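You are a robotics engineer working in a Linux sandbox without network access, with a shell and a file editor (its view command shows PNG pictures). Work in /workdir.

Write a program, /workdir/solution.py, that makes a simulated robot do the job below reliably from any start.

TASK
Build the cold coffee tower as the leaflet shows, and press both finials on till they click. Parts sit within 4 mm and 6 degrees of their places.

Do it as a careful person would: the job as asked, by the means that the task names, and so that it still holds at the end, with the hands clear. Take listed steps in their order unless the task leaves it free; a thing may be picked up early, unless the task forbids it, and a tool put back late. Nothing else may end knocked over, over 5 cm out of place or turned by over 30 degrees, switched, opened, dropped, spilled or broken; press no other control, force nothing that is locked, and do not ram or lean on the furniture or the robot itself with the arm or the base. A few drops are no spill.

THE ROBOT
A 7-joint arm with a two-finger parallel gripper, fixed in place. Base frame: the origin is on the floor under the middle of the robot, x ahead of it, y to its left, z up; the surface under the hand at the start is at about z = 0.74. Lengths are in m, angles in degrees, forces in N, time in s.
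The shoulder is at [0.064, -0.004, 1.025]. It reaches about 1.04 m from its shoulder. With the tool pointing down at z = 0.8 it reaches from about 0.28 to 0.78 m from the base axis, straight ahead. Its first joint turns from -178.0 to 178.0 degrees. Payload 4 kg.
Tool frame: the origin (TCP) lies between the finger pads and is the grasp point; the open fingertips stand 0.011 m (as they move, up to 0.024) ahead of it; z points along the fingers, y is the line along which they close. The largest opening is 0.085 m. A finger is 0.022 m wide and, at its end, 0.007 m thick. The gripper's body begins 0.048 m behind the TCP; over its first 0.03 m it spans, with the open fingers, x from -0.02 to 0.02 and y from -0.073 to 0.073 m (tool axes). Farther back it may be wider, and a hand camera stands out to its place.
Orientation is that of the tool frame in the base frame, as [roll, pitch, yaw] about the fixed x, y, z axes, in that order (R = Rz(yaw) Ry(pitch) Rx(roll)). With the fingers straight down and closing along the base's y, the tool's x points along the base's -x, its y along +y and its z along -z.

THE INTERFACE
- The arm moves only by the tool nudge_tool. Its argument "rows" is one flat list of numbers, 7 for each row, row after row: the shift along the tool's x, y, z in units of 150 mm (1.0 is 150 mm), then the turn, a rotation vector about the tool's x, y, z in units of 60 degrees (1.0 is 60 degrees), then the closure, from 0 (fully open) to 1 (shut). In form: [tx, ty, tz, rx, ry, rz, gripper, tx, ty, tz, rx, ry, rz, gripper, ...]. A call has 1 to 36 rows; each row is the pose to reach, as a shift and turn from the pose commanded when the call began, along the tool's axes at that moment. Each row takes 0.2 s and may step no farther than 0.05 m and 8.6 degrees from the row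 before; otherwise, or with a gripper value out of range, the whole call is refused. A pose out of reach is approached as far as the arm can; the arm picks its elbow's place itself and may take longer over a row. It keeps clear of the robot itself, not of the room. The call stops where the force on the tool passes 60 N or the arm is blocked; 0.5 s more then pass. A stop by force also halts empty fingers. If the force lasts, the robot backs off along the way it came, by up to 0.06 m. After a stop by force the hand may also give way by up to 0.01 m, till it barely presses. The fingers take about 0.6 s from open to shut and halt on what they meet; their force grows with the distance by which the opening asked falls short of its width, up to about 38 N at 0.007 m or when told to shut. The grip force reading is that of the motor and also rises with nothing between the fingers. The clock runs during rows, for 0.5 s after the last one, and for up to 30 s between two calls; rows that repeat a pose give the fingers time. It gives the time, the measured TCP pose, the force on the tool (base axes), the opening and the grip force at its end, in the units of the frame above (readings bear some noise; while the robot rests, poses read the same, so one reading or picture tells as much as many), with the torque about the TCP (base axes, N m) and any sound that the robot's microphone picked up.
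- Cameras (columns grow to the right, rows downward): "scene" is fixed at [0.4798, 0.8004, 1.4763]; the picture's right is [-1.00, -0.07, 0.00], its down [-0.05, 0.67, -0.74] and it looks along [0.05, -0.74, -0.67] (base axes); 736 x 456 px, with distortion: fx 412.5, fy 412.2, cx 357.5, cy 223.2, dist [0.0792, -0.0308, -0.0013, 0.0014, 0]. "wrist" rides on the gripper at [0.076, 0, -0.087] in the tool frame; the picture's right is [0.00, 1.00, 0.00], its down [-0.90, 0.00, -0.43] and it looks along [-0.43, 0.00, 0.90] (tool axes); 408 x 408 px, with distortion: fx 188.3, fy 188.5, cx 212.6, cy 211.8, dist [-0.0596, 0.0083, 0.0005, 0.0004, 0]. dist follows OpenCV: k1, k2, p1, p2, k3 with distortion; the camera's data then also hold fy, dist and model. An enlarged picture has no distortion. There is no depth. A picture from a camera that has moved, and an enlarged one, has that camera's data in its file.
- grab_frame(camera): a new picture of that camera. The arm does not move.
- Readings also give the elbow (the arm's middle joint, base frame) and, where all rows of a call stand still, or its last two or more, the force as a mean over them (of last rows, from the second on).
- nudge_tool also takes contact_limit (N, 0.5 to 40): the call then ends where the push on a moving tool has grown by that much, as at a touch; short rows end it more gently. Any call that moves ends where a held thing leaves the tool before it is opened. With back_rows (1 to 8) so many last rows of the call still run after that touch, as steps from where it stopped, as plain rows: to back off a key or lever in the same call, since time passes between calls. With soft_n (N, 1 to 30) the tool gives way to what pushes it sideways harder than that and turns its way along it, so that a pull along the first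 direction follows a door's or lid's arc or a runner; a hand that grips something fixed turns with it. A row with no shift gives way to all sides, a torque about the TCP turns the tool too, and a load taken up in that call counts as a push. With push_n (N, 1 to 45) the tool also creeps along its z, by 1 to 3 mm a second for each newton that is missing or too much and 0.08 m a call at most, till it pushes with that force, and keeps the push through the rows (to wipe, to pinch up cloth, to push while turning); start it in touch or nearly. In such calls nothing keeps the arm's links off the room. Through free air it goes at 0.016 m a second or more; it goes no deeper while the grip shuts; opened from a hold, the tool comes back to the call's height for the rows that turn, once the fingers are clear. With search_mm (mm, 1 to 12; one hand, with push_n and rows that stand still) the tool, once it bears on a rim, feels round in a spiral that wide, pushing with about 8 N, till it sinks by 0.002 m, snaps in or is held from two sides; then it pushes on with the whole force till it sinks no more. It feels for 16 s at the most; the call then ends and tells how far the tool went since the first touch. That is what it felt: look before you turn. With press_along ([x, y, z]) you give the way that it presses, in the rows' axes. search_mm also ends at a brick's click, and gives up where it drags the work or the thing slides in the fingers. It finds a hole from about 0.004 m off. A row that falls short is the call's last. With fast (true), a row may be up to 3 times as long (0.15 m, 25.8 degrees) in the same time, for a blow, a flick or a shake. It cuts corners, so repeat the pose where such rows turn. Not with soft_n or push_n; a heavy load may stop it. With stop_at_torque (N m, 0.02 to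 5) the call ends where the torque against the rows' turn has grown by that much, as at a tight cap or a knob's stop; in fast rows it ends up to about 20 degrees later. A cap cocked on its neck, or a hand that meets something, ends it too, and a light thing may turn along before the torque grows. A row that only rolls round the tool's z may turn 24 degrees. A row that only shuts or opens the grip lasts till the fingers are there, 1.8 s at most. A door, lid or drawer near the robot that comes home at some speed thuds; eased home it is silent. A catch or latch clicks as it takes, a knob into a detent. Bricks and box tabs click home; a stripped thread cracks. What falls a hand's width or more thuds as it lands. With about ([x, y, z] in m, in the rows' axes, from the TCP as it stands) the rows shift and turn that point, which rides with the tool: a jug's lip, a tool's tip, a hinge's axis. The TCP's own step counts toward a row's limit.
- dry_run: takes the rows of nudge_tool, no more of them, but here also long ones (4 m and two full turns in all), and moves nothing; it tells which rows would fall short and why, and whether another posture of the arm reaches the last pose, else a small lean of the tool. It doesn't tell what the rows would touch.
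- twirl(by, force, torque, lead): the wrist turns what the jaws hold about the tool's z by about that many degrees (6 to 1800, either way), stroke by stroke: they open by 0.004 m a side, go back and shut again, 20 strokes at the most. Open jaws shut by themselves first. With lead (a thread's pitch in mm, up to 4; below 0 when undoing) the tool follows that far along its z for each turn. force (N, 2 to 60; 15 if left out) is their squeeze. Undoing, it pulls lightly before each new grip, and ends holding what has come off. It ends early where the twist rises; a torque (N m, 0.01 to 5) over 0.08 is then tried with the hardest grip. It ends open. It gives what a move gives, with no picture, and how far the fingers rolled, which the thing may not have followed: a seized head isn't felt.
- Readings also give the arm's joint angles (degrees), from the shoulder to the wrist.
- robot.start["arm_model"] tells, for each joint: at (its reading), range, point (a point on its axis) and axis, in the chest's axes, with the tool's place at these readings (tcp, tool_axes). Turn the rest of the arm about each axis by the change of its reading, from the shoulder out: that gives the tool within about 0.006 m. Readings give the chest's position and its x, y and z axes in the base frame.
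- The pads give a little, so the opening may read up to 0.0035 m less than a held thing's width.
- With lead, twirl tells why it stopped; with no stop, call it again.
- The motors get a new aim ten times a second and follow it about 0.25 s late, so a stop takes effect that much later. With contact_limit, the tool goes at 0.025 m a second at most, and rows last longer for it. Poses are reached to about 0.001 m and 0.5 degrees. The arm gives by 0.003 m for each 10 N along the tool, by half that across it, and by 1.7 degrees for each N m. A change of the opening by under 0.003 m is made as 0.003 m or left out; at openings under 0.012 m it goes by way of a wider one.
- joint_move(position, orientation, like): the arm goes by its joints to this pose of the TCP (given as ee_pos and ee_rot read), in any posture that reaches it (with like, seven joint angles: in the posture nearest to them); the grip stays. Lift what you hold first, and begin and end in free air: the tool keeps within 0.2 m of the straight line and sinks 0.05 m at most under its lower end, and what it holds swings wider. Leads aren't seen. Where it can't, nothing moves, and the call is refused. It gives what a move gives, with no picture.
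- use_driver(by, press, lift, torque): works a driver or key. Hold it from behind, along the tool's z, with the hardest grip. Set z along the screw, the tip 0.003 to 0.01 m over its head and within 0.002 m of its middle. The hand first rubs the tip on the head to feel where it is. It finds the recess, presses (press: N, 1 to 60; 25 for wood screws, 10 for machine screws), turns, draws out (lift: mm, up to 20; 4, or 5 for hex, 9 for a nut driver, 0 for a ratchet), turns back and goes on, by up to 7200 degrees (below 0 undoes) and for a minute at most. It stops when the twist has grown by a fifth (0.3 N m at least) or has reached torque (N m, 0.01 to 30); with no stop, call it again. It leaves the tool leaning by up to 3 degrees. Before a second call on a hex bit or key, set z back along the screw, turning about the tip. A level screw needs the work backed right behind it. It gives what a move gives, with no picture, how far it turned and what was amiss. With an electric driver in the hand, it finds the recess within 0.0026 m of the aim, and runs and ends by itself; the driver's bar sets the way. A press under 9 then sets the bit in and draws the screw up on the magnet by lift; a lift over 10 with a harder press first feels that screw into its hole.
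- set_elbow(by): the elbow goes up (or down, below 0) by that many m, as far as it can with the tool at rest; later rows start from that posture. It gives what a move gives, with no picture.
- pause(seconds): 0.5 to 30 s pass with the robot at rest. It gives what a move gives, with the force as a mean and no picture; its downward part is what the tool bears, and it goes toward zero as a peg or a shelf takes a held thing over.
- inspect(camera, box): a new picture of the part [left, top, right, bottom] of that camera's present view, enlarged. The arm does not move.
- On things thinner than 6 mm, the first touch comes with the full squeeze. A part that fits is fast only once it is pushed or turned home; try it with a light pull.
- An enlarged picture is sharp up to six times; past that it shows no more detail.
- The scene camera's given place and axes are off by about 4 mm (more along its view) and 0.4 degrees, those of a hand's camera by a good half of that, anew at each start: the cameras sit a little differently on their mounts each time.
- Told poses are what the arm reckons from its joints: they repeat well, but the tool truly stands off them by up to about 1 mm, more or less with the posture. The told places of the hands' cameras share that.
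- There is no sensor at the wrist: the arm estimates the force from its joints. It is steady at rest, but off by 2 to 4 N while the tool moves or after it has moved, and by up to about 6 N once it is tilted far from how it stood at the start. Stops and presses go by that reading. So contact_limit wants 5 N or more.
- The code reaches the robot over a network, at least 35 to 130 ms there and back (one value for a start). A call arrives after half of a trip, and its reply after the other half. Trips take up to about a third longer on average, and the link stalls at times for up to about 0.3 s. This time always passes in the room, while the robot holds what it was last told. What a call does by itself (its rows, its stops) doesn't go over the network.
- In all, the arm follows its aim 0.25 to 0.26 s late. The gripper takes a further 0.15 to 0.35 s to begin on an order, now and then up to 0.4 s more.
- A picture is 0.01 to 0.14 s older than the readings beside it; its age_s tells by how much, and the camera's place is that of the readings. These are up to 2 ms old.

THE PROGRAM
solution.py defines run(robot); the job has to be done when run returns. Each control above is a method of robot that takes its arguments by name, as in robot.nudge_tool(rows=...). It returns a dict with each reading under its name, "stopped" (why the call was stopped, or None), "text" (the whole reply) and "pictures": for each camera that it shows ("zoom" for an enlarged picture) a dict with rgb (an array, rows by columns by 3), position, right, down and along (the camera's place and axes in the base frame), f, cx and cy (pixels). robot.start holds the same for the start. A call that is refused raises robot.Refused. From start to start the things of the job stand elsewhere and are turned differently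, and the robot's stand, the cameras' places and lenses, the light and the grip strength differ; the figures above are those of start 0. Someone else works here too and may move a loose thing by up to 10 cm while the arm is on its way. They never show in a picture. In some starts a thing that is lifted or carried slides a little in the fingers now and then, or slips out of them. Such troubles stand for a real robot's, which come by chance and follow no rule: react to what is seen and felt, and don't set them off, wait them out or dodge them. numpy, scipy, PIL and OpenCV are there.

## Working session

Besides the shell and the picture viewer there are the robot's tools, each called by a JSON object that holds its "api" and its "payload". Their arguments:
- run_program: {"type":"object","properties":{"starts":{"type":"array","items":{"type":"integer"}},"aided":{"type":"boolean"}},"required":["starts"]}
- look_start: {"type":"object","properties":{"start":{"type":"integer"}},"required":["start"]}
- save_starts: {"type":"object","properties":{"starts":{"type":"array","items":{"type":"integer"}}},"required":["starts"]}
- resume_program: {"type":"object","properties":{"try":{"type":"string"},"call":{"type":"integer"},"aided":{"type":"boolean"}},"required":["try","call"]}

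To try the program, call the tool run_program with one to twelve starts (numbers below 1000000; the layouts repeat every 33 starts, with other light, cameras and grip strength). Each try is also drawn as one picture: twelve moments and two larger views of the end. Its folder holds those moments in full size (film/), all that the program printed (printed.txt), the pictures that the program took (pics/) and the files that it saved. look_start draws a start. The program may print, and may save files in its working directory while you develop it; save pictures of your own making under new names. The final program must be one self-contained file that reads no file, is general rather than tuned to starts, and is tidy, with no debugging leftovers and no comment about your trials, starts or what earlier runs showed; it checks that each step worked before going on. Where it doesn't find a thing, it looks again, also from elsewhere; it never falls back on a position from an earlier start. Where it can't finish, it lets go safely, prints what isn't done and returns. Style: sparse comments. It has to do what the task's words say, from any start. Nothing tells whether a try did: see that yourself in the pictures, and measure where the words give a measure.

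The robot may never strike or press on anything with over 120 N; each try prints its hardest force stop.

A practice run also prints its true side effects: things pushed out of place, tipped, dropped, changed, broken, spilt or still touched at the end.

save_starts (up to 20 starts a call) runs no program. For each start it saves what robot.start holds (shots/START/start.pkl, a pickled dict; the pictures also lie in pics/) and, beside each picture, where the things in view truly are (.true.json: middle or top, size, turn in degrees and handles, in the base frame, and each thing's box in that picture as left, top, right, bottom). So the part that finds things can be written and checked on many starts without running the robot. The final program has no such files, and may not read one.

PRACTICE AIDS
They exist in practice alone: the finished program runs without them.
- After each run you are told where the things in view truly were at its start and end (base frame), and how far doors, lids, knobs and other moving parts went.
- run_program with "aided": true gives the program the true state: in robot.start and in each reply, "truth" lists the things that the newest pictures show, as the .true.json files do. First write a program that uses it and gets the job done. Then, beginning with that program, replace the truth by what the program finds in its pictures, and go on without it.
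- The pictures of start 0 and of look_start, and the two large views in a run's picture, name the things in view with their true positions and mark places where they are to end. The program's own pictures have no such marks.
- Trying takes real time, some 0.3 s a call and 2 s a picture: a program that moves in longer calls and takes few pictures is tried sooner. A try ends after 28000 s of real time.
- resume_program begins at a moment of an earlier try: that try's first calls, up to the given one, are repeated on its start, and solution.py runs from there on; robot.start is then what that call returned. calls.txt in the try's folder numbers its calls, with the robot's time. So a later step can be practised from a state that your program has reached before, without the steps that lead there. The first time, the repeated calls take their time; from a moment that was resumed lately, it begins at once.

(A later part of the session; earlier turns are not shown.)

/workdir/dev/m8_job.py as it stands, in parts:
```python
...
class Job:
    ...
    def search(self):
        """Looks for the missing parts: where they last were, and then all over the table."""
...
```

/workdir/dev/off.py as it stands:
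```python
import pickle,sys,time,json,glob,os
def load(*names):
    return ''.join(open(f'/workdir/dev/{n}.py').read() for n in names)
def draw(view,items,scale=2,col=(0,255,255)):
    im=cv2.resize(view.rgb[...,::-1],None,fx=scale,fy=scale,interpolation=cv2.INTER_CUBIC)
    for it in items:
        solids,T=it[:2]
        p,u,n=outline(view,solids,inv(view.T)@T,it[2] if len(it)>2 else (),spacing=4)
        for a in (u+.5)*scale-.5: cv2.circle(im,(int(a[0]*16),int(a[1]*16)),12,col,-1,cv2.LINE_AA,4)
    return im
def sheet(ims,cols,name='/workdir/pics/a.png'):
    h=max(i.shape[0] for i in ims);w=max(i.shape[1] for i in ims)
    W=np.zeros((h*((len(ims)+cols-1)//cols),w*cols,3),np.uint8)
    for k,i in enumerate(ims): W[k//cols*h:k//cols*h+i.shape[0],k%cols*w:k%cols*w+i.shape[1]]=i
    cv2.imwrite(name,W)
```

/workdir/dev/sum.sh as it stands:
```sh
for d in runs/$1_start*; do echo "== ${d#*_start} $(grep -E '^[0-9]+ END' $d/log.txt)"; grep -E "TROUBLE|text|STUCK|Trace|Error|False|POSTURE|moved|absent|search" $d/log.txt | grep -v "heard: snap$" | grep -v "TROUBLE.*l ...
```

{"api": "run_program", "payload": {"starts": [34,35,71,41,42,45,48,50,55,60,63,65], "aided": true}}

```text
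start 34: the program ran to its end; ended at 830 s after 464 calls; force stops 0; side effects: none; picture: runs/021_start34/film.png
truly, at the start (base frame, m): tower base middle [0.448, -0.04, 0.76], turned -93.0 degrees; medium post middle [0.603, 0.386, 0.812], turned -96.0 degrees; medium post middle [0.599, 0.336, 0.812], turned -96.0 degrees; tower shelf middle [0.408, 0.147, 0.746], turned 15.0 degrees; short post middle [0.678, 0.467, 0.78], turned 93.0 degrees; short post middle [0.32, 0.276, 0.78], turned -43.0 degrees; tower shelf middle [0.449, 0.307, 0.746], turned 33.0 degrees; long post middle [0.613, 0.485, 0.824], turned -96.0 degrees; long post middle [0.608, 0.436, 0.824], turned -96.0 degrees; tower shelf middle [0.415, 0.469, 0.746], turned -22.0 degrees; small carafe middle [0.554, -0.289, 0.776], turned 83.0 degrees; china funnel middle [0.663, -0.029, 0.772], turned -94.0 degrees; amber beaker middle [0.318, 0.001, 0.778], turned 170.0 degrees; grounds basket middle [0.612, 0.08, 0.768], turned -22.0 degrees; spreader disc middle [0.631, -0.441, 0.748], turned 97.0 degrees; drip valve middle [0.657, -0.106, 0.769], turned 108.0 degrees
truly, at the end (base frame, m): tower base middle [0.448, -0.04, 0.76], turned -93.0 degrees; medium post middle [0.452, 0.03, 0.822], turned -99.0 degrees; medium post middle [0.444, -0.11, 0.822], turned 170.0 degrees; tower shelf middle [0.448, -0.04, 1.047], turned -93.0 degrees; short post middle [0.452, 0.03, 0.904], turned 116.0 degrees; tower shelf middle [0.448, -0.039, 0.92], turned -93.0 degrees; long post middle [0.452, 0.03, 0.998], turned -66.0 degrees; long post middle [0.445, -0.11, 0.998], turned -134.0 degrees; tower shelf middle [0.448, -0.04, 0.858], turned -93.0 degrees; small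 carafe middle [0.447, -0.039, 0.798], turned 70.0 degrees; china funnel middle [0.448, -0.04, 0.864], turned -139.0 degrees; amber beaker middle [0.448, -0.039, 0.949], turned -171.0 degrees; grounds basket middle [0.45, -0.039, 0.971], turned -8.0 degrees; spreader disc middle [0.45, -0.04, 1.001], turned 91.0 degrees; drip valve middle [0.448, -0.04, 1.05], turned 83.0 degrees; water flask middle [0.448, -0.04, 1.1], turned -64.0 degrees
short post: the held thing left the tool; the commanded pose is now the measured one
beaker: the arm fell short
beaker: the arm fell short
long post: the tower is not as it was
flask: stopped in row 5: the held thing left the tool; the commanded pose is now the measured one

start 35: the program ran to its end; ended at 741 s after 401 calls; force stops 0; side effects: none; picture: runs/021_start35/film.png
truly, at the start (base frame, m): tower base middle [0.467, -0.046, 0.76], turned -88.0 degrees; medium post middle [0.569, 0.261, 0.812], turned -78.0 degrees; medium post middle [0.58, 0.212, 0.812], turned -78.0 degrees; tower shelf middle [0.361, 0.114, 0.746], turned 3.0 degrees; short post middle [0.473, 0.452, 0.78], turned -150.0 degrees; short post middle [0.477, -0.221, 0.78], turned -19.0 degrees; tower shelf middle [0.381, 0.191, 0.746], turned 0.0 degrees; long post middle [0.549, 0.359, 0.824], turned -78.0 degrees; long post middle [0.559, 0.31, 0.824], turned -78.0 degrees; tower shelf middle [0.389, 0.296, 0.746], turned 15.0 degrees; small carafe middle [0.321, -0.017, 0.776], turned -138.0 degrees; china funnel middle [0.598, -0.039, 0.766], turned -150.0 degrees; amber beaker middle [0.595, -0.134, 0.778], turned -1.0 degrees; grounds basket middle [0.304, -0.339, 0.768], turned 172.0 degrees; spreader disc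 middle [0.301, -0.508, 0.748], turned -104.0 degrees; drip valve middle [0.443, -0.433, 0.764], turned -77.0 degrees
truly, at the end (base frame, m): tower base middle [0.467, -0.046, 0.76], turned -88.0 degrees; medium post middle [0.465, 0.024, 0.822], turned -74.0 degrees; medium post middle [0.47, -0.116, 0.822], turned -78.0 degrees; tower shelf middle [0.468, -0.047, 1.047], turned -88.0 degrees; short post middle [0.47, -0.116, 0.904], turned 0.0 degrees; tower shelf middle [0.468, -0.047, 0.92], turned -88.0 degrees; long post middle [0.465, 0.023, 0.998], turned -129.0 degrees; long post middle [0.47, -0.116, 0.998], turned -141.0 degrees; tower shelf middle [0.467, -0.046, 0.858], turned -88.0 degrees; small carafe middle [0.467, -0.045, 0.798], turned -145.0 degrees; china funnel middle [0.468, -0.047, 0.864], turned -131.0 degrees; amber beaker middle [0.468, -0.047, 0.949], turned 30.0 degrees; grounds basket middle [0.469, -0.049, 0.971], turned -110.0 degrees; spreader disc middle [0.469, -0.05, 1.001], turned -21.0 degrees; drip valve middle [0.468, -0.048, 1.05], turned -74.0 degrees; water flask middle [0.468, -0.049, 1.1], turned 73.0 degrees

start 71: the program ran to its end; ended at 509 s after 282 calls; force stops 0; side effects: none; picture: runs/021_start71/film.png
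truly, at the start (base frame, m): tower base middle [0.461, -0.127, 0.76], turned -88.0 degrees; medium post middle [0.544, 0.208, 0.812], turned -83.0 degrees; medium post middle [0.55, 0.159, 0.812], turned -83.0 degrees; tower shelf middle [0.302, 0.07, 0.746], turned -2.0 degrees; short post middle [0.427, 0.16, 0.792], turned -179.0 degrees; short post middle [0.349, 0.267, 0.763], turned 98.0 degrees; tower shelf middle [0.341, 0.153, 0.746], turned 4.0 degrees; long post middle [0.532, 0.308, 0.824], turned -83.0 degrees; long post middle [0.538, 0.258, 0.824], turned -83.0 degrees; tower shelf middle [0.314, 0.269, 0.746], turned 8.0 degrees; small carafe middle [0.237, -0.166, 0.776], turned -148.0 degrees; china funnel middle [0.603, -0.375, 0.766], turned -153.0 degrees; amber beaker middle [0.484, -0.587, 0.778], turned -165.0 degrees; grounds basket middle [0.274, -0.531, 0.768], turned -172.0 degrees; spreader disc middle [0.352, -0.417, 0.748], turned -159.0 degrees; drip valve middle [0.381, -0.301, 0.764], turned -35.0 degrees
truly, at the end (base frame, m): tower base middle [0.461, -0.127, 0.76], turned -88.0 degrees; medium post middle [0.458, -0.057, 0.822], turned -88.0 degrees; medium post middle [0.464, -0.197, 0.822], turned -81.0 degrees; tower shelf middle [0.461, -0.127, 0.858], turned -88.0 degrees; short post middle [0.464, -0.197, 0.904], turned 95.0 degrees; short post middle [0.458, -0.057, 0.904], turned 50.0 degrees; tower shelf middle [0.341, 0.153, 0.746], turned 4.0 degrees; long post middle [0.532, 0.308, 0.824], turned -83.0 degrees; long post middle [0.538, 0.258, 0.824], turned -83.0 degrees; tower shelf middle [0.461, -0.127, 0.92], turned -88.0 degrees; small carafe middle [0.46, -0.126, 0.798], turned -150.0 degrees; china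 funnel middle [0.46, -0.127, 0.864], turned -90.0 degrees; amber beaker middle [0.46, -0.128, 0.949], turned -163.0 degrees; grounds basket middle [0.323, -0.666, 0.768], turned 165.0 degrees; spreader disc middle [0.352, -0.417, 0.748], turned -159.0 degrees; drip valve middle [0.381, -0.301, 0.764], turned -35.0 degrees
shelf: the shelf is not where it was
basket: stopped in row 4: the held thing left the tool; the commanded pose is now the measured one
STUCK the basket is not to be found

start 41: the program ran to its end; ended at 1380 s after 831 calls; force stops 0; side effects: none; picture: runs/021_start41/film.png
truly, at the start (base frame, m): tower base middle [0.509, 0.031, 0.76], turned 5.0 degrees; medium post middle [0.608, 0.334, 0.812], turned -87.0 degrees; medium post middle [0.61, 0.284, 0.812], turned -87.0 degrees; tower shelf middle [0.442, 0.189, 0.746], turned 2.0 degrees; short post middle [0.563, 0.3, 0.751], turned 176.0 degrees; short post middle [0.55, 0.139, 0.751], turned 119.0 degrees; tower shelf middle [0.423, 0.284, 0.746], turned 2.0 degrees; long post middle [0.603, 0.434, 0.824], turned -87.0 degrees; long post middle [0.605, 0.384, 0.824], turned -87.0 degrees; tower shelf middle [0.462, 0.379, 0.746], turned 4.0 degrees; small carafe middle [0.445, -0.293, 0.776], turned -163.0 degrees; china funnel middle [0.342, -0.275, 0.766], turned -55.0 degrees; amber beaker middle [0.469, -0.211, 0.767], turned 93.0 degrees; grounds basket middle [0.346, -0.012, 0.768], turned -114.0 degrees; spreader disc middle [0.74, -0.352, 0.748], turned -171.0 degrees; drip valve middle [0.563, -0.463, 0.764], turned 109.0 degrees
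truly, at the end (base frame, m): tower base middle [0.509, 0.031, 0.76], turned 5.0 degrees; medium post middle [0.578, 0.037, 0.822], turned -107.0 degrees; medium post middle [0.439, 0.025, 0.822], turned -155.0 degrees; tower shelf middle [0.442, 0.189, 0.746], turned 2.0 degrees; short post middle [0.563, 0.3, 0.751], turned 176.0 degrees; short post middle [0.439, 0.025, 0.904], turned -111.0 degrees; tower shelf middle [0.42, 0.341, 0.746], turned 0.0 degrees; long post middle [0.603, 0.434, 0.824], turned -87.0 degrees; long post middle [0.36, 0.52, 0.812], turned -90.0 degrees; tower shelf middle [0.509, 0.031, 0.858], turned 5.0 degrees; small carafe middle [0.508, 0.032, 0.798], turned -83.0 degrees; china funnel middle [0.509, 0.032, 0.864], turned 17.0 degrees; amber beaker middle [0.469, -0.211, 0.767], turned 93.0 degrees; grounds basket middle [0.346, -0.012, 0.768], turned -114.0 degrees; spreader disc middle [0.74, -0.352, 0.748], turned -171.0 degrees; drip valve middle [0.563, -0.463, 0.764], turned 109.0 degrees
STUCK the short post failed too often

start 42: the program ran to its end; ended at 795 s after 440 calls; force stops 0; side effects: none; picture: runs/021_start42/film.png
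truly, at the start (base frame, m): tower base middle [0.468, -0.009, 0.76], turned -90.0 degrees; medium post middle [0.547, 0.339, 0.812], turned -88.0 degrees; medium post middle [0.549, 0.289, 0.812], turned -88.0 degrees; tower shelf middle [0.326, 0.005, 0.746], turned 68.0 degrees; short post middle [0.318, 0.036, 0.792], turned -167.0 degrees; short post middle [0.316, 0.296, 0.78], turned -132.0 degrees; tower shelf middle [0.342, 0.215, 0.746], turned -11.0 degrees; long post middle [0.544, 0.438, 0.824], turned -88.0 degrees; long post middle [0.546, 0.389, 0.824], turned -88.0 degrees; tower shelf middle [0.45, 0.424, 0.746], turned -86.0 degrees; small carafe middle [0.597, -0.08, 0.776], turned -180.0 degrees; china funnel middle [0.386, -0.295, 0.766], turned 6.0 degrees; amber beaker middle [0.333, -0.034, 0.79], turned 57.0 degrees; grounds basket middle [0.371, -0.502, 0.768], turned 11.0 degrees; spreader disc middle [0.25, -0.168, 0.748], turned -131.0 degrees; drip valve middle [0.417, -0.219, 0.764], turned 155.0 degrees
truly, at the end (base frame, m): tower base middle [0.468, -0.009, 0.76], turned -90.0 degrees; medium post middle [0.468, 0.061, 0.822], turned -88.0 degrees; medium post middle [0.468, -0.079, 0.822], turned -94.0 degrees; tower shelf middle [0.467, -0.008, 1.047], turned 90.0 degrees; short post middle [0.467, 0.061, 0.904], turned -174.0 degrees; short post middle [0.468, -0.078, 0.904], turned 135.0 degrees; tower shelf middle [0.467, -0.009, 0.92], turned -90.0 degrees; long post middle [0.467, -0.078, 0.998], turned -95.0 degrees; long post middle [0.467, 0.062, 0.998], turned -172.0 degrees; tower shelf middle [0.468, -0.009, 0.858], turned -90.0 degrees; small carafe middle [0.466, -0.009, 0.798], turned -134.0 degrees;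 china funnel middle [0.468, -0.009, 0.864], turned 5.0 degrees; amber beaker middle [0.467, -0.009, 0.949], turned 49.0 degrees; grounds basket middle [0.466, -0.01, 0.971], turned 14.0 degrees; spreader disc middle [0.466, -0.01, 1.001], turned -75.0 degrees; drip valve middle [0.466, -0.01, 1.05], turned 145.0 degrees
carafe: the carafe is not where it was
long post: the held thing left the tool; the commanded pose is now the measured one

start 45: the program ran to its end; ended at 795 s after 442 calls; force stops 0; side effects: none; picture: runs/021_start45/film.png
truly, at the start (base frame, m): tower base middle [0.567, -0.066, 0.76], turned -88.0 degrees; medium post middle [0.678, 0.299, 0.812], turned -87.0 degrees; medium post middle [0.68, 0.249, 0.812], turned -87.0 degrees; tower shelf middle [0.522, 0.11, 0.746], turned -1.0 degrees; short post middle [0.761, 0.171, 0.751], turned 116.0 degrees; short post middle [0.402, 0.044, 0.78], turned -21.0 degrees; tower shelf middle [0.502, 0.193, 0.746], turned 3.0 degrees; long post middle [0.673, 0.399, 0.824], turned -87.0 degrees; long post middle [0.676, 0.349, 0.824], turned -87.0 degrees; tower shelf middle [0.453, 0.352, 0.746], turned 7.0 degrees; small carafe middle [0.72, -0.082, 0.776], turned -170.0 degrees; china funnel middle [0.72, -0.189, 0.758], turned 112.0 degrees; amber beaker middle [0.744, -0.42, 0.778], turned 71.0 degrees; grounds basket middle [0.5, -0.224, 0.768], turned -157.0 degrees; spreader disc middle [0.446, -0.481, 0.748], turned 82.0 degrees; drip valve middle [0.552, -0.397, 0.764], turned -111.0 degrees
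truly, at the end (base frame, m): tower base middle [0.567, -0.066, 0.76], turned -88.0 degrees; medium post middle [0.564, 0.003, 0.822], turned -80.0 degrees; medium post middle [0.569, -0.136, 0.822], turned -160.0 degrees; tower shelf middle [0.566, -0.067, 1.047], turned -88.0 degrees; short post middle [0.564, 0.003, 0.904], turned 41.0 degrees; tower shelf middle [0.566, -0.067, 0.92], turned -88.0 degrees; long post middle [0.563, 0.003, 0.998], turned -87.0 degrees; long post middle [0.569, -0.136, 0.998], turned -117.0 degrees; tower shelf middle [0.567, -0.067, 0.858], turned -88.0 degrees; small carafe middle [0.566, -0.065, 0.798], turned 153.0 degrees; china funnel middle [0.567, -0.066, 0.864], turned -151.0 degrees; amber beaker middle [0.566, -0.067, 0.949], turned 64.0 degrees; grounds basket middle [0.566, -0.066, 0.971], turned -136.0 degrees; spreader disc middle [0.565, -0.066, 1.001], turned 158.0 degrees; drip valve middle [0.566, -0.068, 1.05], turned -62.0 degrees; water flask middle [0.565, -0.068, 1.1], turned -91.0 degrees

start 48: the program ran to its end; ended at 737 s after 391 calls; force stops 0; side effects: none; picture: runs/021_start48/film.png
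truly, at the start (base frame, m): tower base middle [0.458, -0.065, 0.76], turned 0.0 degrees; medium post middle [0.559, 0.327, 0.812], turned -82.0 degrees; medium post middle [0.566, 0.278, 0.812], turned -82.0 degrees; tower shelf middle [0.55, 0.085, 0.746], turned 174.0 degrees; short post middle [0.318, 0.196, 0.78], turned 158.0 degrees; short post middle [0.504, 0.014, 0.763], turned 169.0 degrees; tower shelf middle [0.348, 0.154, 0.746], turned -1.0 degrees; long post middle [0.544, 0.426, 0.824], turned -82.0 degrees; long post middle [0.552, 0.377, 0.824], turned -82.0 degrees; tower shelf middle [0.402, 0.262, 0.746], turned -6.0 degrees; small carafe middle [0.408, -0.211, 0.776], turned -20.0 degrees; china funnel middle [0.351, 0.064, 0.766], turned -178.0 degrees; amber beaker middle [0.47, -0.41, 0.778], turned 55.0 degrees; grounds basket middle [0.294, -0.056, 0.768], turned 97.0 degrees; spreader disc middle [0.363, -0.402, 0.748], turned -87.0 degrees; drip valve middle [0.352, -0.489, 0.764], turned 70.0 degrees
truly, at the end (base frame, m): tower base middle [0.458, -0.065, 0.76], turned 0.0 degrees; medium post middle [0.528, -0.065, 0.822], turned -124.0 degrees; medium post middle [0.388, -0.065, 0.822], turned -148.0 degrees; tower shelf middle [0.458, -0.065, 0.858], turned 180.0 degrees; short post middle [0.388, -0.065, 0.904], turned 153.0 degrees; short post middle [0.527, -0.065, 0.904], turned 164.0 degrees; tower shelf middle [0.457, -0.065, 1.047], turned 0.0 degrees; long post middle [0.527, -0.065, 0.998], turned -142.0 degrees; long post middle [0.388, -0.065, 0.998], turned -175.0 degrees; tower shelf middle [0.458, -0.065, 0.92], turned 0.0 degrees; small carafe middle [0.457, -0.065, 0.798], turned -9.0 degrees; china funnel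 middle [0.457, -0.066, 0.864], turned -171.0 degrees; amber beaker middle [0.458, -0.066, 0.949], turned 66.0 degrees; grounds basket middle [0.458, -0.065, 0.971], turned 101.0 degrees; spreader disc middle [0.458, -0.066, 1.001], turned -63.0 degrees; drip valve middle [0.458, -0.065, 1.05], turned 77.0 degrees

start 50: the program ran to its end; ended at 716 s after 403 calls; force stops 0; side effects: none; picture: runs/021_start50/film.png
truly, at the start (base frame, m): tower base middle [0.44, 0.029, 0.76], turned -161.0 degrees; medium post middle [0.533, 0.383, 0.812], turned -92.0 degrees; medium post middle [0.531, 0.333, 0.812], turned -92.0 degrees; tower shelf middle [0.287, 0.2, 0.746], turned -3.0 degrees; short post middle [0.202, 0.309, 0.78], turned -32.0 degrees; short post middle [0.37, 0.455, 0.78], turned 175.0 degrees; tower shelf middle [0.31, 0.289, 0.746], turned 4.0 degrees; long post middle [0.536, 0.483, 0.824], turned -92.0 degrees; long post middle [0.534, 0.433, 0.824], turned -92.0 degrees; tower shelf middle [0.365, 0.549, 0.746], turned 167.0 degrees; small carafe middle [0.253, -0.063, 0.776], turned 80.0 degrees; china funnel middle [0.575, -0.134, 0.766], turned 166.0 degrees; amber beaker middle [0.584, -0.373, 0.778], turned -100.0 degrees; grounds basket middle [0.302, -0.416, 0.768], turned 46.0 degrees; spreader disc middle [0.31, -0.165, 0.748], turned 131.0 degrees; drip valve middle [0.561, -0.278, 0.756], turned 16.0 degrees
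truly, at the end (base frame, m): tower base middle [0.44, 0.029, 0.76], turned -161.0 degrees; medium post middle [0.507, 0.052, 0.822], turned -104.0 degrees; medium post middle [0.374, 0.007, 0.822], turned -173.0 degrees; tower shelf middle [0.441, 0.03, 1.047], turned 19.0 degrees; short post middle [0.507, 0.052, 0.904], turned -28.0 degrees; short post middle [0.374, 0.007, 0.904], turned 148.0 degrees; tower shelf middle [0.441, 0.03, 0.92], turned 19.0 degrees; long post middle [0.507, 0.052, 0.998], turned -177.0 degrees; long post middle [0.375, 0.007, 0.998], turned 180.0 degrees; tower shelf middle [0.44, 0.029, 0.858], turned -162.0 degrees; small carafe middle [0.441, 0.03, 0.798], turned 83.0 degrees; china funnel middle [0.441, 0.029, 0.864], turned 165.0 degrees; amber beaker middle [0.441, 0.03, 0.949], turned -109.0 degrees; grounds basket middle [0.442, 0.031, 0.971], turned 62.0 degrees; spreader disc middle [0.443, 0.031, 1.001], turned 158.0 degrees; drip valve middle [0.442, 0.031, 1.05], turned 60.0 degrees
basket: the fingers missed the basket

start 55: the program ran to its end; ended at 744 s after 415 calls; force stops 0; side effects: none; picture: runs/021_start55/film.png
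truly, at the start (base frame, m): tower base middle [0.567, -0.106, 0.76], turned 5.0 degrees; medium post middle [0.591, 0.173, 0.812], turned -89.0 degrees; medium post middle [0.591, 0.123, 0.812], turned -89.0 degrees; tower shelf middle [0.38, 0.045, 0.746], turned 117.0 degrees; short post middle [0.595, 0.527, 0.78], turned 122.0 degrees; short post middle [0.634, 0.202, 0.78], turned -17.0 degrees; tower shelf middle [0.401, 0.28, 0.746], turned 19.0 degrees; long post middle [0.59, 0.273, 0.824], turned -89.0 degrees; long post middle [0.59, 0.223, 0.824], turned -89.0 degrees; tower shelf middle [0.501, 0.483, 0.746], turned -147.0 degrees; small carafe middle [0.356, -0.231, 0.776], turned 89.0 degrees; china funnel middle [0.781, -0.454, 0.766], turned -16.0 degrees; amber beaker middle [0.588, -0.547, 0.778], turned 111.0 degrees; grounds basket middle [0.51, -0.242, 0.768], turned -91.0 degrees; spreader disc middle [0.454, -0.343, 0.748], turned 72.0 degrees; drip valve middle [0.66, -0.356, 0.756], turned -89.0 degrees
truly, at the end (base frame, m): tower base middle [0.567, -0.106, 0.76], turned 5.0 degrees; medium post middle [0.637, -0.101, 0.822], turned -135.0 degrees; medium post middle [0.498, -0.112, 0.822], turned -134.0 degrees; tower shelf middle [0.568, -0.107, 1.047], turned 5.0 degrees; short post middle [0.498, -0.112, 0.904], turned 47.0 degrees; short post middle [0.637, -0.101, 0.904], turned -37.0 degrees; tower shelf middle [0.567, -0.106, 0.858], turned 5.0 degrees; long post middle [0.637, -0.101, 0.998], turned -100.0 degrees; long post middle [0.498, -0.112, 0.998], turned -119.0 degrees; tower shelf middle [0.568, -0.107, 0.92], turned -176.0 degrees; small carafe middle [0.567, -0.105, 0.798], turned 86.0 degrees; china funnel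 middle [0.568, -0.106, 0.864], turned 32.0 degrees; amber beaker middle [0.569, -0.107, 0.949], turned -173.0 degrees; grounds basket middle [0.569, -0.107, 0.971], turned -74.0 degrees; spreader disc middle [0.569, -0.106, 1.001], turned 97.0 degrees; drip valve middle [0.569, -0.107, 1.05], turned -149.0 degrees
carafe: something has been moved

start 60: the program ran to its end; ended at 776 s after 423 calls; force stops 0; side effects: none; picture: runs/021_start60/film.png
truly, at the start (base frame, m): tower base middle [0.497, -0.119, 0.76], turned -87.0 degrees; medium post middle [0.65, 0.167, 0.812], turned -83.0 degrees; medium post middle [0.657, 0.118, 0.812], turned -83.0 degrees; tower shelf middle [0.425, 0.041, 0.746], turned 3.0 degrees; short post middle [0.301, -0.041, 0.78], turned 5.0 degrees; short post middle [0.372, 0.051, 0.792], turned 172.0 degrees; tower shelf middle [0.66, 0.391, 0.746], turned 159.0 degrees; long post middle [0.638, 0.266, 0.824], turned -83.0 degrees; long post middle [0.644, 0.217, 0.824], turned -83.0 degrees; tower shelf middle [0.409, 0.195, 0.746], turned -72.0 degrees; small carafe middle [0.416, -0.491, 0.776], turned -79.0 degrees; china funnel middle [0.361, -0.388, 0.766], turned -10.0 degrees; amber beaker middle [0.727, -0.31, 0.767], turned -91.0 degrees; grounds basket middle [0.51, -0.415, 0.768], turned -87.0 degrees; spreader disc middle [0.353, -0.229, 0.748], turned -57.0 degrees; drip valve middle [0.497, -0.281, 0.764], turned -110.0 degrees
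truly, at the end (base frame, m): tower base middle [0.497, -0.119, 0.76], turned -87.0 degrees; medium post middle [0.494, -0.05, 0.822], turned -87.0 degrees; medium post middle [0.5, -0.189, 0.822], turned -138.0 degrees; tower shelf middle [0.497, -0.12, 1.047], turned -87.0 degrees; short post middle [0.494, -0.05, 0.904], turned -33.0 degrees; short post middle [0.501, -0.189, 0.904], turned 160.0 degrees; tower shelf middle [0.497, -0.12, 0.92], turned 93.0 degrees; long post middle [0.494, -0.05, 0.998], turned -105.0 degrees; long post middle [0.501, -0.189, 0.998], turned -83.0 degrees; tower shelf middle [0.497, -0.119, 0.858], turned -87.0 degrees; small carafe middle [0.496, -0.119, 0.798], turned -13.0 degrees; china funnel middle [0.497, -0.12, 0.864], turned 37.0 degrees; amber beaker middle [0.496, -0.12, 0.949], turned -140.0 degrees; grounds basket middle [0.496, -0.121, 0.971], turned -86.0 degrees; spreader disc middle [0.495, -0.122, 1.001], turned -7.0 degrees; drip valve middle [0.496, -0.121, 1.05], turned -121.0 degrees

start 63: the program ran to its end; ended at 766 s after 431 calls; force stops 0; side effects: none; picture: runs/021_start63/film.png
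truly, at the start (base frame, m): tower base middle [0.612, 0.002, 0.76], turned -175.0 degrees; medium post middle [0.637, 0.318, 0.812], turned -87.0 degrees; medium post middle [0.639, 0.268, 0.812], turned -87.0 degrees; tower shelf middle [0.475, 0.165, 0.746], turned -176.0 degrees; short post middle [0.599, 0.125, 0.78], turned 147.0 degrees; short post middle [0.348, 0.262, 0.78], turned -177.0 degrees; tower shelf middle [0.491, 0.257, 0.746], turned -8.0 degrees; long post middle [0.632, 0.418, 0.824], turned -87.0 degrees; long post middle [0.634, 0.368, 0.824], turned -87.0 degrees; tower shelf middle [0.452, 0.451, 0.746], turned -77.0 degrees; small carafe middle [0.459, -0.163, 0.776], turned 77.0 degrees; china funnel middle [0.448, -0.055, 0.766], turned -129.0 degrees; amber beaker middle [0.526, -0.145, 0.767], turned -92.0 degrees; grounds basket middle [0.492, -0.357, 0.768], turned -4.0 degrees; spreader disc middle [0.804, -0.323, 0.748], turned -150.0 degrees; drip valve middle [0.404, -0.479, 0.764], turned 83.0 degrees
truly, at the end (base frame, m): tower base middle [0.612, 0.001, 0.76], turned -175.0 degrees; medium post middle [0.682, 0.007, 0.822], turned -128.0 degrees; medium post middle [0.542, -0.005, 0.822], turned -147.0 degrees; tower shelf middle [0.612, 0.001, 0.858], turned -175.0 degrees; short post middle [0.543, -0.004, 0.904], turned 129.0 degrees; short post middle [0.682, 0.008, 0.904], turned -172.0 degrees; tower shelf middle [0.613, 0.002, 1.047], turned 5.0 degrees; long post middle [0.682, 0.008, 0.998], turned -124.0 degrees; long post middle [0.542, -0.005, 0.998], turned -148.0 degrees; tower shelf middle [0.613, 0.001, 0.92], turned -175.0 degrees; small carafe middle [0.612, 0.001, 0.798], turned 117.0 degrees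; china funnel middle [0.612, 0.001, 0.864], turned -150.0 degrees; amber beaker middle [0.613, 0.001, 0.949], turned -36.0 degrees; grounds basket middle [0.613, 0.0, 0.971], turned 0.0 degrees; spreader disc middle [0.614, 0.0, 1.001], turned -142.0 degrees; drip valve middle [0.614, 0.001, 1.05], turned 92.0 degrees

start 65: the program ran to its end; ended at 750 s after 404 calls; force stops 0; side effects: none; picture: runs/021_start65/film.png
truly, at the start (base frame, m): tower base middle [0.505, -0.112, 0.76], turned -86.0 degrees; medium post middle [0.627, 0.203, 0.812], turned -98.0 degrees; medium post middle [0.62, 0.153, 0.812], turned -98.0 degrees; tower shelf middle [0.458, 0.087, 0.746], turned -7.0 degrees; short post middle [0.673, -0.09, 0.78], turned -83.0 degrees; short post middle [0.313, 0.042, 0.78], turned 85.0 degrees; tower shelf middle [0.435, 0.34, 0.746], turned 174.0 degrees; long post middle [0.64, 0.302, 0.824], turned -98.0 degrees; long post middle [0.634, 0.252, 0.824], turned -98.0 degrees; tower shelf middle [0.463, 0.24, 0.746], turned -173.0 degrees; small carafe middle [0.357, -0.454, 0.776], turned 124.0 degrees; china funnel middle [0.672, -0.245, 0.766], turned 99.0 degrees; amber beaker middle [0.475, -0.355, 0.767], turned -177.0 degrees; grounds basket middle [0.379, -0.14, 0.768], turned 76.0 degrees; spreader disc middle [0.483, -0.428, 0.748], turned 102.0 degrees; drip valve middle [0.669, -0.419, 0.764], turned 84.0 degrees
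truly, at the end (base frame, m): tower base middle [0.505, -0.112, 0.76], turned -86.0 degrees; medium post middle [0.5, -0.042, 0.822], turned -99.0 degrees; medium post middle [0.509, -0.182, 0.822], turned -100.0 degrees; tower shelf middle [0.505, -0.112, 1.047], turned -86.0 degrees; short post middle [0.51, -0.182, 0.904], turned -75.0 degrees; short post middle [0.5, -0.042, 0.904], turned 64.0 degrees; tower shelf middle [0.505, -0.112, 0.92], turned 94.0 degrees; long post middle [0.5, -0.042, 0.998], turned -103.0 degrees; long post middle [0.51, -0.182, 0.998], turned -99.0 degrees; tower shelf middle [0.505, -0.112, 0.858], turned 94.0 degrees; small carafe middle [0.505, -0.111, 0.798], turned 140.0 degrees; china funnel middle [0.505, -0.112, 0.864], turned 136.0 degrees; amber beaker middle [0.504, -0.113, 0.949], turned 75.0 degrees; grounds basket middle [0.504, -0.113, 0.971], turned 54.0 degrees; spreader disc middle [0.503, -0.114, 1.001], turned 161.0 degrees; drip valve middle [0.506, -0.113, 1.05], turned 76.0 degrees
```

```bash
cd /workdir; bash dev/sum.sh 021 8
```

```text
== 34 830 END 20 2 real 1344 cpu 114
19 POSTURE [ -1. -0. -0. 106. -9. 71. 72.] [-20. 0. -19. 106. -9. 71. 72.]
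272  text: heard: thud | stopped: the held thing left the tool
365 TROUBLE the arm fell short
513 TROUBLE the tower is not as it was
516 POSTURE [ 37. 29. -2. 105. -15. 46. -88.] [ 36. 25. -3. 102. -14. 53. -90.]
752  text: heard: thud | stopped in row 5: the held thing left the tool
824 POSTURE [-48. -1. -1. 78. -27. 102. -93.] [-36. -1. 12. 79. -26. 102. -94.]
== 35 741 END 20 2 real 1192 cpu 96
10 POSTURE [ -1. -0. -0. 106. -9. 71. 72.] [ 5. -0. 6. 106. -9. 71. 72.]
12 POSTURE [-34. 1. -0. 105. -9. 72. 78.] [-12. 0. 23. 106. -10. 72. 78.]
554  pressed [-0.1 0.8 -4.6] [-3.4 -1.1 10.8] False
741 POSTURE [-46. 2. -1. 76. -27. 101. -95.] [-30. 2. 16. 76. -27. 102. -94.]
== 41 1380 END 7 0 real 1964 cpu 324
11 POSTURE [ -1. -0. -0. 106. -9. 71. 73.] [ 12. -1. 12. 107. -9. 71. 72.]
14 POSTURE [-34. 1. -0. 105. -9. 72. 78.] [ -6. 0. 29. 106. -9. 72. 78.]
1380 STUCK the short post failed too often
== 42 795 END 20 2 real 1331 cpu 107
19 POSTURE [ -1. -0. -0. 106. -9. 71. 73.] [-20. 0. -19. 106. -8. 71. 72.]
99 TROUBLE the carafe is not where it was
494  text: stopped: the held thing left the tool
== 45 795 END 20 2 real 1252 cpu 105
18 POSTURE [ -1. -0. -0. 106. -9. 71. 72.] [-19. 0. -18. 106. -9. 71. 72.]
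611  pressed [ 0.3 0. -1.6] [-4.6 -0.2 16. ] False
== 48 737 END 20 2 real 1212 cpu 109
19 POSTURE [ -1. -0. -0. 106. -9. 71. 72.] [-20. 0. -19. 106. -9. 71. 72.]
== 50 715 END 20 2 real 1155 cpu 91
11 POSTURE [ -1. -0. -0. 106. -9. 71. 72.] [ 12. -1. 12. 107. -9. 71. 72.]
14 POSTURE [-34. 1. -0. 105. -9. 72. 78.] [ -6. 0. 29. 106. -9. 72. 78.]
352 TROUBLE the fingers missed the basket
== 55 744 END 20 2 real 1196 cpu 101
20 POSTURE [ -1. -0. -0. 106. -9. 71. 72.] [-21. 0. -20. 106. -9. 71. 72.]
82  absent carafe [ 0.356 -0.232 0.776] 3.27 594
82 TROUBLE something has been moved
558  pressed [ 0.3 0.2 -4.1] [-0.5 1.2 16.7] False
611  pressed [-0.3 -0.7 -1.9] [1.3 0.8 9.6] False
== 60 776 END 20 2 real 1281 cpu 103
19 POSTURE [ -1. -0. -0. 106. -9. 71. 72.] [-20. 0. -20. 106. -9. 71. 72.]
776 POSTURE [ 48. -1. 1. 97. 40. 93. -146.] [ 27. -0. -20. 96. 40. 93. -146.]
== 63 766 END 20 2 real 1243 cpu 105
11 POSTURE [ -1. -0. -0. 106. -9. 71. 72.] [ 6. -0. 7. 106. -9. 71. 72.]
13 POSTURE [-34. 1. -0. 105. -9. 72. 78.] [-11. 0. 23. 106. -9. 72. 78.]
632  pressed [ 0.8 -0.1 2.8] [ 0.8 1.2 16.3] False
== 65 750 END 20 2 real 1186 cpu 104
20 POSTURE [ -1. -0. -0. 106. -9. 71. 72.] [-18. 0. -18. 106. -8. 71. 72.]
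564 POSTURE [-47. -5. 2. 113. -46. 51. 76.] [-41. -5. 8. 114. -46. 50. 76.]
== 71 509 END 10 0 real 829 cpu 93
11 POSTURE [ -1. -0. -0. 106. -9. 71. 72.] [ 6. -0. 7. 107. -9. 71. 73.]
14 POSTURE [-34. 1. -0. 105. -9. 72. 78.] [-11. 1. 24. 106. -9. 72. 78.]
157 TROUBLE the shelf is not where it was
374  text: heard: thud | stopped in row 4: the held thing left the tool
427  search all ['basket']
437 POSTURE [-44. 0. -0. 105. -12. 78. 2.] [-55. 0. -12. 105. -12. 78. 1.]
465  search all ['basket']
480 POSTURE [-44. 0. -0. 105. -12. 78. 2.] [-54. 0. -10. 105. -12. 78. 2.]
```

```bash
cd /workdir; sed -n '/STEP 10/,$p' runs/021_start71/log.txt | cut -c1-170; echo; sed -n '/STEP 7/,$p' runs/021_start41/log.txt | grep -vE "relocate|grip|presence" | cut -c1-150 | head -24
```

```text
357 STEP 10 basket real 622 cpu 53
357  take basket c2.9 lean -0 [ 0. 0. 68.] q [ -68. 49. 0. 77. -0. 54. -117.]
362  relocate basket s0.41 [-0.2 0.1 -0. ] 0.0deg v55 true(1.8 0.0 -0.5) tilt 0/0
364  relocate basket s0.27 [-0.4 -0. -0. ] 0.0deg v56 true(2.2 0.0 -0.5) tilt 0/0
371  draw in [ 0.07 -0.04 0. ] 0.09
374  text: heard: thud | stopped in row 4: the held thing left the tool; the commanded pose is now the measured one
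374 TROUBLE stopped in row 4: the held thing left the tool; the commanded pose is now the measured one
375  seek ['basket'] [ 0.325 -0.544 0.76 ] 0.16
390  found basket [ 0.322 -0.67 0.758] 148 0.14 1.54 0.75 3888
390  seek ['basket'] [ 0.322 -0.67 0.758] 0.06772978640549164
407  seek ['basket'] [ 0.322 -0.67 0.76 ] 0.16
427  search all ['basket']
437 POSTURE [-44. 0. -0. 105. -12. 78. 2.] [-55. 0. -12. 105. -12. 78. 1.]
465  search all ['basket']
480 POSTURE [-44. 0. -0. 105. -12. 78. 2.] [-54. 0. -10. 105. -12. 78. 2.]
509 STUCK the basket is not to be found
509 END 10 0 real 829 cpu 93

272 STEP 7 short post real 511 cpu 58
272  take shelf c2.6 lean 0 [ 0. 0. 22.] q [ 38. 43. -0. 103. 0. 34. -35.]
304  take long post c0.7 lean -0 [ 0. -0. 106.] q [ 35. 59. 0. 44. -0. 77. -93.]
336  take shelf c2.6 lean 0 [ 0. 0. 22.] q [ 43. 46. -0. 96. -0. 38. -43.]
365  take shelf c2.5 lean 0 [ 0. 0. 22.] q [ 43. 46. -0. 96. -0. 38. -43.]
389  take shelf c2.5 lean 0 [ 0. 0. 22.] q [ 43. 46. -0. 96. -0. 38. -43.]
413  take shelf c2.5 lean 0 [ 0. 0. 22.] q [ 43. 46. -0. 96. -0. 38. -43.]
437  take shelf c2.5 lean 0 [ 0. 0. 22.] q [ 43. 46. -0. 96. -0. 38. -43.]
461  take shelf c2.5 lean 0 [ 0. 0. 22.] q [ 43. 46. -0. 96. -0. 38. -43.]
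485  take shelf c2.5 lean 0 [ 0. 0. 22.] q [ 43. 46. -0. 96. -0. 38. -43.]
509  take shelf c2.5 lean 0 [ 0. 0. 22.] q [ 43. 46. -0. 96. -0. 38. -43.]
533  take shelf c2.5 lean 0 [ 0. 0. 22.] q [ 43. 46. -0. 96. -0. 38. -43.]
558  take shelf c2.5 lean 0 [ 0. 0. 22.] q [ 43. 46. -0. 96. -0. 38. -43.]
582  take shelf c2.5 lean 0 [ 0. 0. 22.] q [ 43. 46. -0. 96. -0. 38. -43.]
605  take shelf c2.5 lean 0 [ 0. 0. 22.] q [ 43. 46. -0. 96. -0. 38. -43.]
629  take shelf c2.5 lean 0 [ 0. 0. 22.] q [ 43. 46. -0. 96. -0. 38. -43.]
653  take shelf c2.5 lean 0 [ 0. 0. 22.] q [ 43. 46. -0. 96. -0. 38. -43.]
677  take shelf c2.5 lean 0 [ 0. 0. 22.] q [ 43. 46. -0. 96. -0. 38. -43.]
702  take shelf c2.5 lean 0 [ 0. 0. 22.] q [ 43. 46. -0. 96. -0. 38. -43.]
726  take shelf c2.5 lean 0 [ 0. 0. 22.] q [ 43. 46. -0. 96. -0. 38. -43.]
750  take shelf c2.5 lean 0 [ 0. 0. 22.] q [ 43. 46. -0. 96. -0. 38. -43.]
774  take shelf c2.5 lean 0 [ 0. 0. 22.] q [ 43. 46. -0. 96. -0. 38. -43.]
799  take shelf c2.5 lean 0 [ 0. 0. 22.] q [ 43. 46. -0. 96. -0. 38. -43.]
822  take shelf c2.5 lean 0 [ 0. 0. 22.] q [ 43. 46. -0. 96. -0. 38. -43.]
```

```bash
cd /workdir; export OMP_NUM_THREADS=1; grep -E "view|seek|found" runs/021_start71/calls_log.txt | sed -n '/^375/,/^428/p' | cut -c1-100 | tr '\n' ';'; S=0.7 C=5 python3 dev/rv.py 021_start71 57p 58p 59p 60p 61p 62p 63p 64p 65p 66p; cp pics/a.png pics/b.png; S=0.9 C=4 python3 dev/rv.py 021_start41 1 2 9 10
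```

```text
375  seek ['basket'] [ 0.325 -0.544 0.76 ] 0.16;378  view 57;382  view 58;390  view 59;390  found basket [ 0.322 -0.67 0.758] 148 0.14 1.54 0.75 3888;390  seek ['basket'] [ 0.322 -0.67 0.758] 0.06772978640549164;397  view 60;400  view 61;407  view 62;407  seek ['basket'] [ 0.322 -0.67 0.76 ] 0.16;415  view 63;418  view 64;427  view 65;433  view 66;435  view 67;437  view 68;441  view 69;443  view 70;445  view 71;447  view 72;449  view 73;452  view 74;460  view 75;463  view 76;465  view 77;476  view 78;478  view 79;480  view 80;484  view 81;486  view 82;488  view 83;490  view 84;493  view 85;496  view 86;504  view 87;507  view 88;509  view 89;509 STUCK the basket is not to be found;
```

View /workdir/pics/b.png

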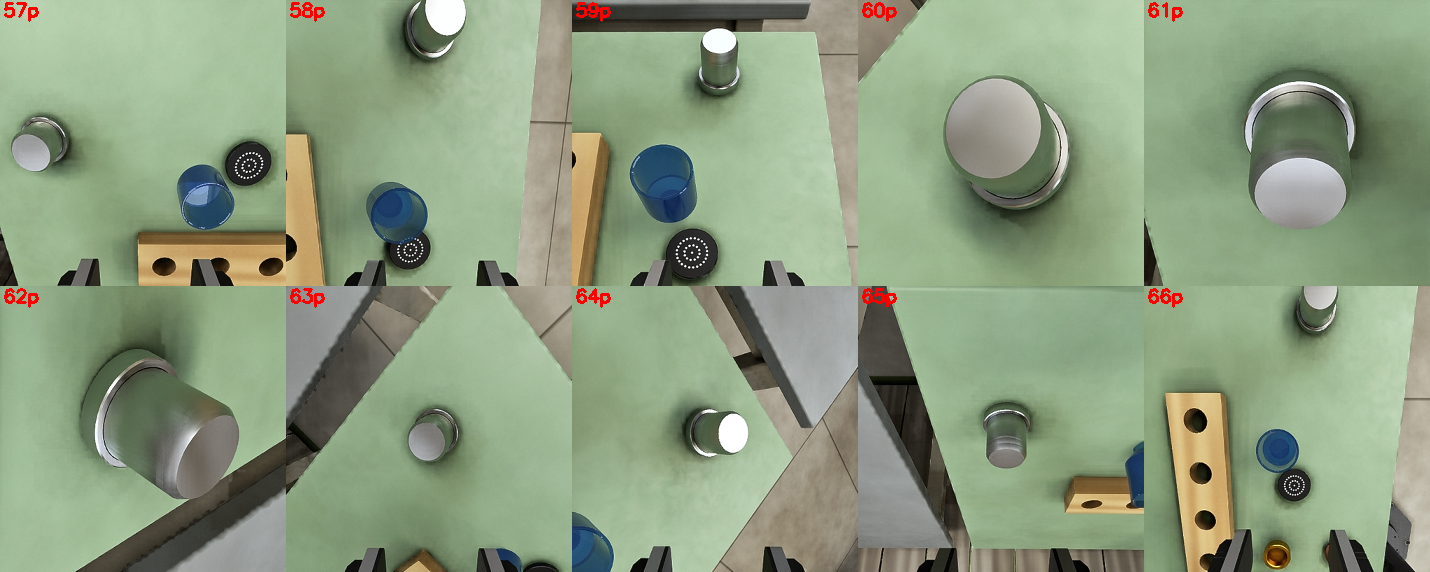

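View /workdir/pics/a.png

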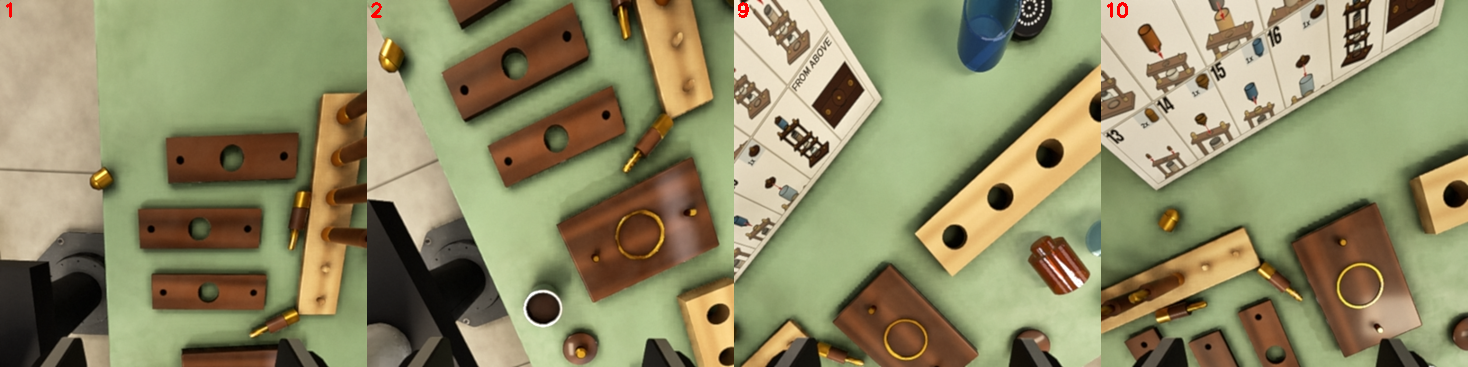

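```bash
cd /workdir; grep -B7 -A3 "fell short" runs/021_start34/calls_log.txt | cut -c1-175 | head -30; grep -B3 -A1 "not as it was" runs/021_start34/log.txt | cut -c1-175; grep -B7 "missed" runs/021_start50/calls_log.txt | cut -c1-175;  grep -A3 "missed" runs/021_start50/log.txt | cut -c1-175; grep -B3 -A8 "shelf is not" runs/021_start71/log.txt | cut -c1-150
```

```text
355  call 1 rows err (-0.4 -0.1 -0.1 0.0 -0.1 -0.1) F [-0.5 -1.3 0.5] gap 0.0672 q [ 14. 21. 2. 132. 15. 36. -140.] [0.322 0.008 0.836]
358  call 10 rows 8 err (0.2 -0.3 0.3 -0.1 -0.1 -0.1) F [-1. 0. 0.6] gap 0.0672 q [ 14. 26. 2. 134. 18. 28. -142.] [0.319 0.001 0.804]
359  call 1 rows err (0.1 -0.3 0.1 -0.1 -0.1 -0.1) F [-0.8 -0.1 0.6] gap 0.054 q [ 14. 26. 2. 134. 18. 28. -142.] [0.319 0.001 0.804]
359  gap 0.054 (0.1 -0.3 0.1 -0.1 -0.1 -0.1)
361  call 6 rows err (-0.2 0.3 0.2 0.3 0.0 0.0) F [ 0.4 -1.2 -1. ] gap 0.0531 q [ 13. 19. 1. 132. 16. 37. -140.] [0.318 0.002 0.844]
364  call 7 rows err (0.2 0.3 -0.8 0.0 -0.1 0.0) F [-1. 0.2 -1.6] gap 0.0531 q [ 15. 1. -1. 108. 10. 78. -133.] [0.329 0.027 1.038]
365  call 0 rows err (1.7 -0.1 -5.6 -0.9 0.0 -0.3) F [-6.1 0.4 13.1] gap 0.0537 q [ 9. 18. 2. 90. 10. 78. -118.] [0.461 0. 1.021]
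365 TROUBLE the arm fell short
367  call 4 rows err (-2.4 1.2 4.9 0.7 -0.1 0.3) F [-1.9 -0.6 -1. ] gap 0.0537 q [ 11. 16. 2. 83. 10. 86. -118.] [0.463 0.01 1.075]
367 TROUBLE the arm fell short
370  call 0 rows err (-0.3 -0.4 0.3 -0.2 0.0 -0.1) F [ 0.8 -1.7 -0.6] gap 0.0537 q [ 49. 37. 1. 95. 8. 57. -144.] [0.38 0.302 0.844]
370  view 51
370  grip s0.07 best s0.18 (16, 0, 1.28) (-7.9 0.5 30.1 -1.6 1.8 -0.3) v51 true(0.3 0.7 0.7) tilt 4/3
513  put c0.3 q [ -6. 13. -1. 96. -12. 72. -84.]
513  grip s0.23 best s0.28 (28, 0, 1.3399999999999999) (5.3 -0.1 26.1 0.7 -0.1 -0.1) v70 true(0.4 0.1 0.4) tilt 1/1
513  tower (0.1 -1.0 -0.1 0.1) [0. 0.] shor0.00/0 shel0.08/36 medi0.00/0 shel0.00/0
513 TROUBLE the tower is not as it was
516 POSTURE [ 37. 29. -2. 105. -15. 46. -88.] [ 36. 25. -3. 102. -14. 53. -90.]
343  presence basket s0.29 g3.3 n20077 v50 true(-0.9 -0.7 -0.5) tilt 0/0
344  call 1 rows err (-0.0 -0.5 -0.0 -0.1 -0.0 -0.2) F [ 2.2 -2.8 0.4] gap 0.0684 q [-59. 36. 1. 96. -0. 47. 22.] [ 0.303 -0.415 0.841]
346  call 10 rows 8 err (0.3 -0.2 0.2 -0.1 -0.0 -0.1) F [ 0.6 -0.6 -1.4] gap 0.0684 q [-59. 40. 1. 98. -1. 43. 22.] [ 0.303 -0.415 0.808]
348  call 1 rows err (0.3 -0.2 0.4 -0.1 -0.0 0.0) F [ 0.8 -0.2 -0.2] gap 0.0 q [-59. 40. 1. 98. -1. 43. 22.] [ 0.303 -0.415 0.808]
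348  gap 0.0 (0.3 -0.2 0.4 -0.1 -0.0 0.0)
349  call 1 rows err (0.2 -0.1 0.1 -0.1 -0.0 0.0) F [ 1.3 0.1 -0.4] gap 0.0684 q [-59. 40. 1. 98. -1. 43. 22.] [ 0.303 -0.415 0.808]
352  call 9 rows err (-0.3 0.6 -0.5 -0.0 0.1 0.1) F [ 2.5 -0.1 -1.5] gap 0.0684 q [-59. 31. 1. 93. -1. 56. 22.] [ 0.301 -0.415 0.899]
352 TROUBLE the fingers missed the basket
352 TROUBLE the fingers missed the basket
352  seek ['basket'] [ 0.303 -0.415 0.76 ] 0.16
356  found basket [ 0.241 -0.472 0.767] 0 0.42 3.0 0.51 2970
356  take basket c2.9 lean 0 [ 0. 0. 68.] q [-69. 42. 0. 93. 0. 46. -18.]
152  relocate shelf s0.57 [ 1. 0. -0.] 0.0deg v25 true(1.1 0.4 0.0) tilt 0/0
154  relocate shelf s0.18 [ 0.1 -0.1 -0. ] 0.0deg v26 true(-24.0 -62.5 0.0) tilt 0/0
154  presence shelf s0.03 g-4.0 n13440 v26 true(-24.0 -62.5 0.0) tilt 0/0
157 TROUBLE the shelf is not where it was
157  seek ['shelf'] [0.301 0.069 0.76 ] 0.16
162  found shelf [ 0.268 -0.008 0.747] 0 0.55 3.7 0.2 5455
162  take shelf c3.5 lean -24 [-4. -0. 24.] q [ -3. 39. -0. 128. 0. 38. 0.]
168  relocate shelf s0.57 [ 1.4 -0.8 -0. ] 0.2deg v29 true(0.3 0.2 0.0) tilt 0/0
170  relocate shelf s0.44 [ 0.4 -0. -0. ] 0.2deg v30 true(-0.1 0.2 0.0) tilt 0/0
177  draw in [0.07 0.04 0. ] 0.08
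184  put c0.2 q [-34. 36. -2. 96. -21. 64. -44.]
184  grip s0.45 best s0.45 (0, 0, 1) (-0.1 -0.1 1.4 -0.2 -0.5 -0.2) v31 true(0.7 0.0 1.9) tilt 1/1
```

```bash
cd /workdir; cat > dev/slips.py <<'E'
import re,glob,sys
n=0
for f in sorted(glob.glob('/workdir/runs/0*/calls_log.txt')):
    if int(f.split('/')[-2][:3])<int(sys.argv[1]): continue
    L=open(f).read().split('\n');kind=None;n+=1
    for i,l in enumerate(L):
        m=re.search(r' take (.*?) c[\d.]+ lean (\S+)',l)
        if m: kind,lean=m[1],m[2]
        if re.match(r'\d+ +gap ',l): t0=int(l.split()[0]);p0=re.search(r'\[([^\[]*)\]$',L[i-1])[1]
        if re.search('TROUBLE.*(left the tool|slipped out)',l):
            p=next(re.search(r'\[([^\[]*)\]$',x)[1] for x in L[i::-1] if ' call ' in x)
            fd=next((x for x in L[i:] if ' found '+kind in x or ' take ' in x),'')
            print(f.split('/')[-2].replace('_start',':'),kind,lean,f'{int(l.split()[0])-t0}s from [{p0}] at [{p}] ->',re.sub(r'^\d+ +found \D+','[',fd)[:34])
        m=re.search(r'grip s\S+ best \S+ \(.*?\) \((\S+) \S+ (\S+) ',l)
        if m and abs(float(m[1]))+abs(float(m[2]))>6: print('   slide',f.split('/')[-2],kind,m[1],m[2])
print(n,'runs')
E
python3 dev/slips.py 15
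```

```text
Traceback (most recent call last):
  File "/workdir/dev/slips.py", line 13, in <module>
    print(f.split('/')[-2].replace('_start',':'),kind,lean,f'{int(l.split()[0])-t0}s from [{p0}] at [{p}] ->',re.sub(r'^\d+ +found \D+','[',fd)[:34])
                                                                                ^^
NameError: name 't0' is not defined
```

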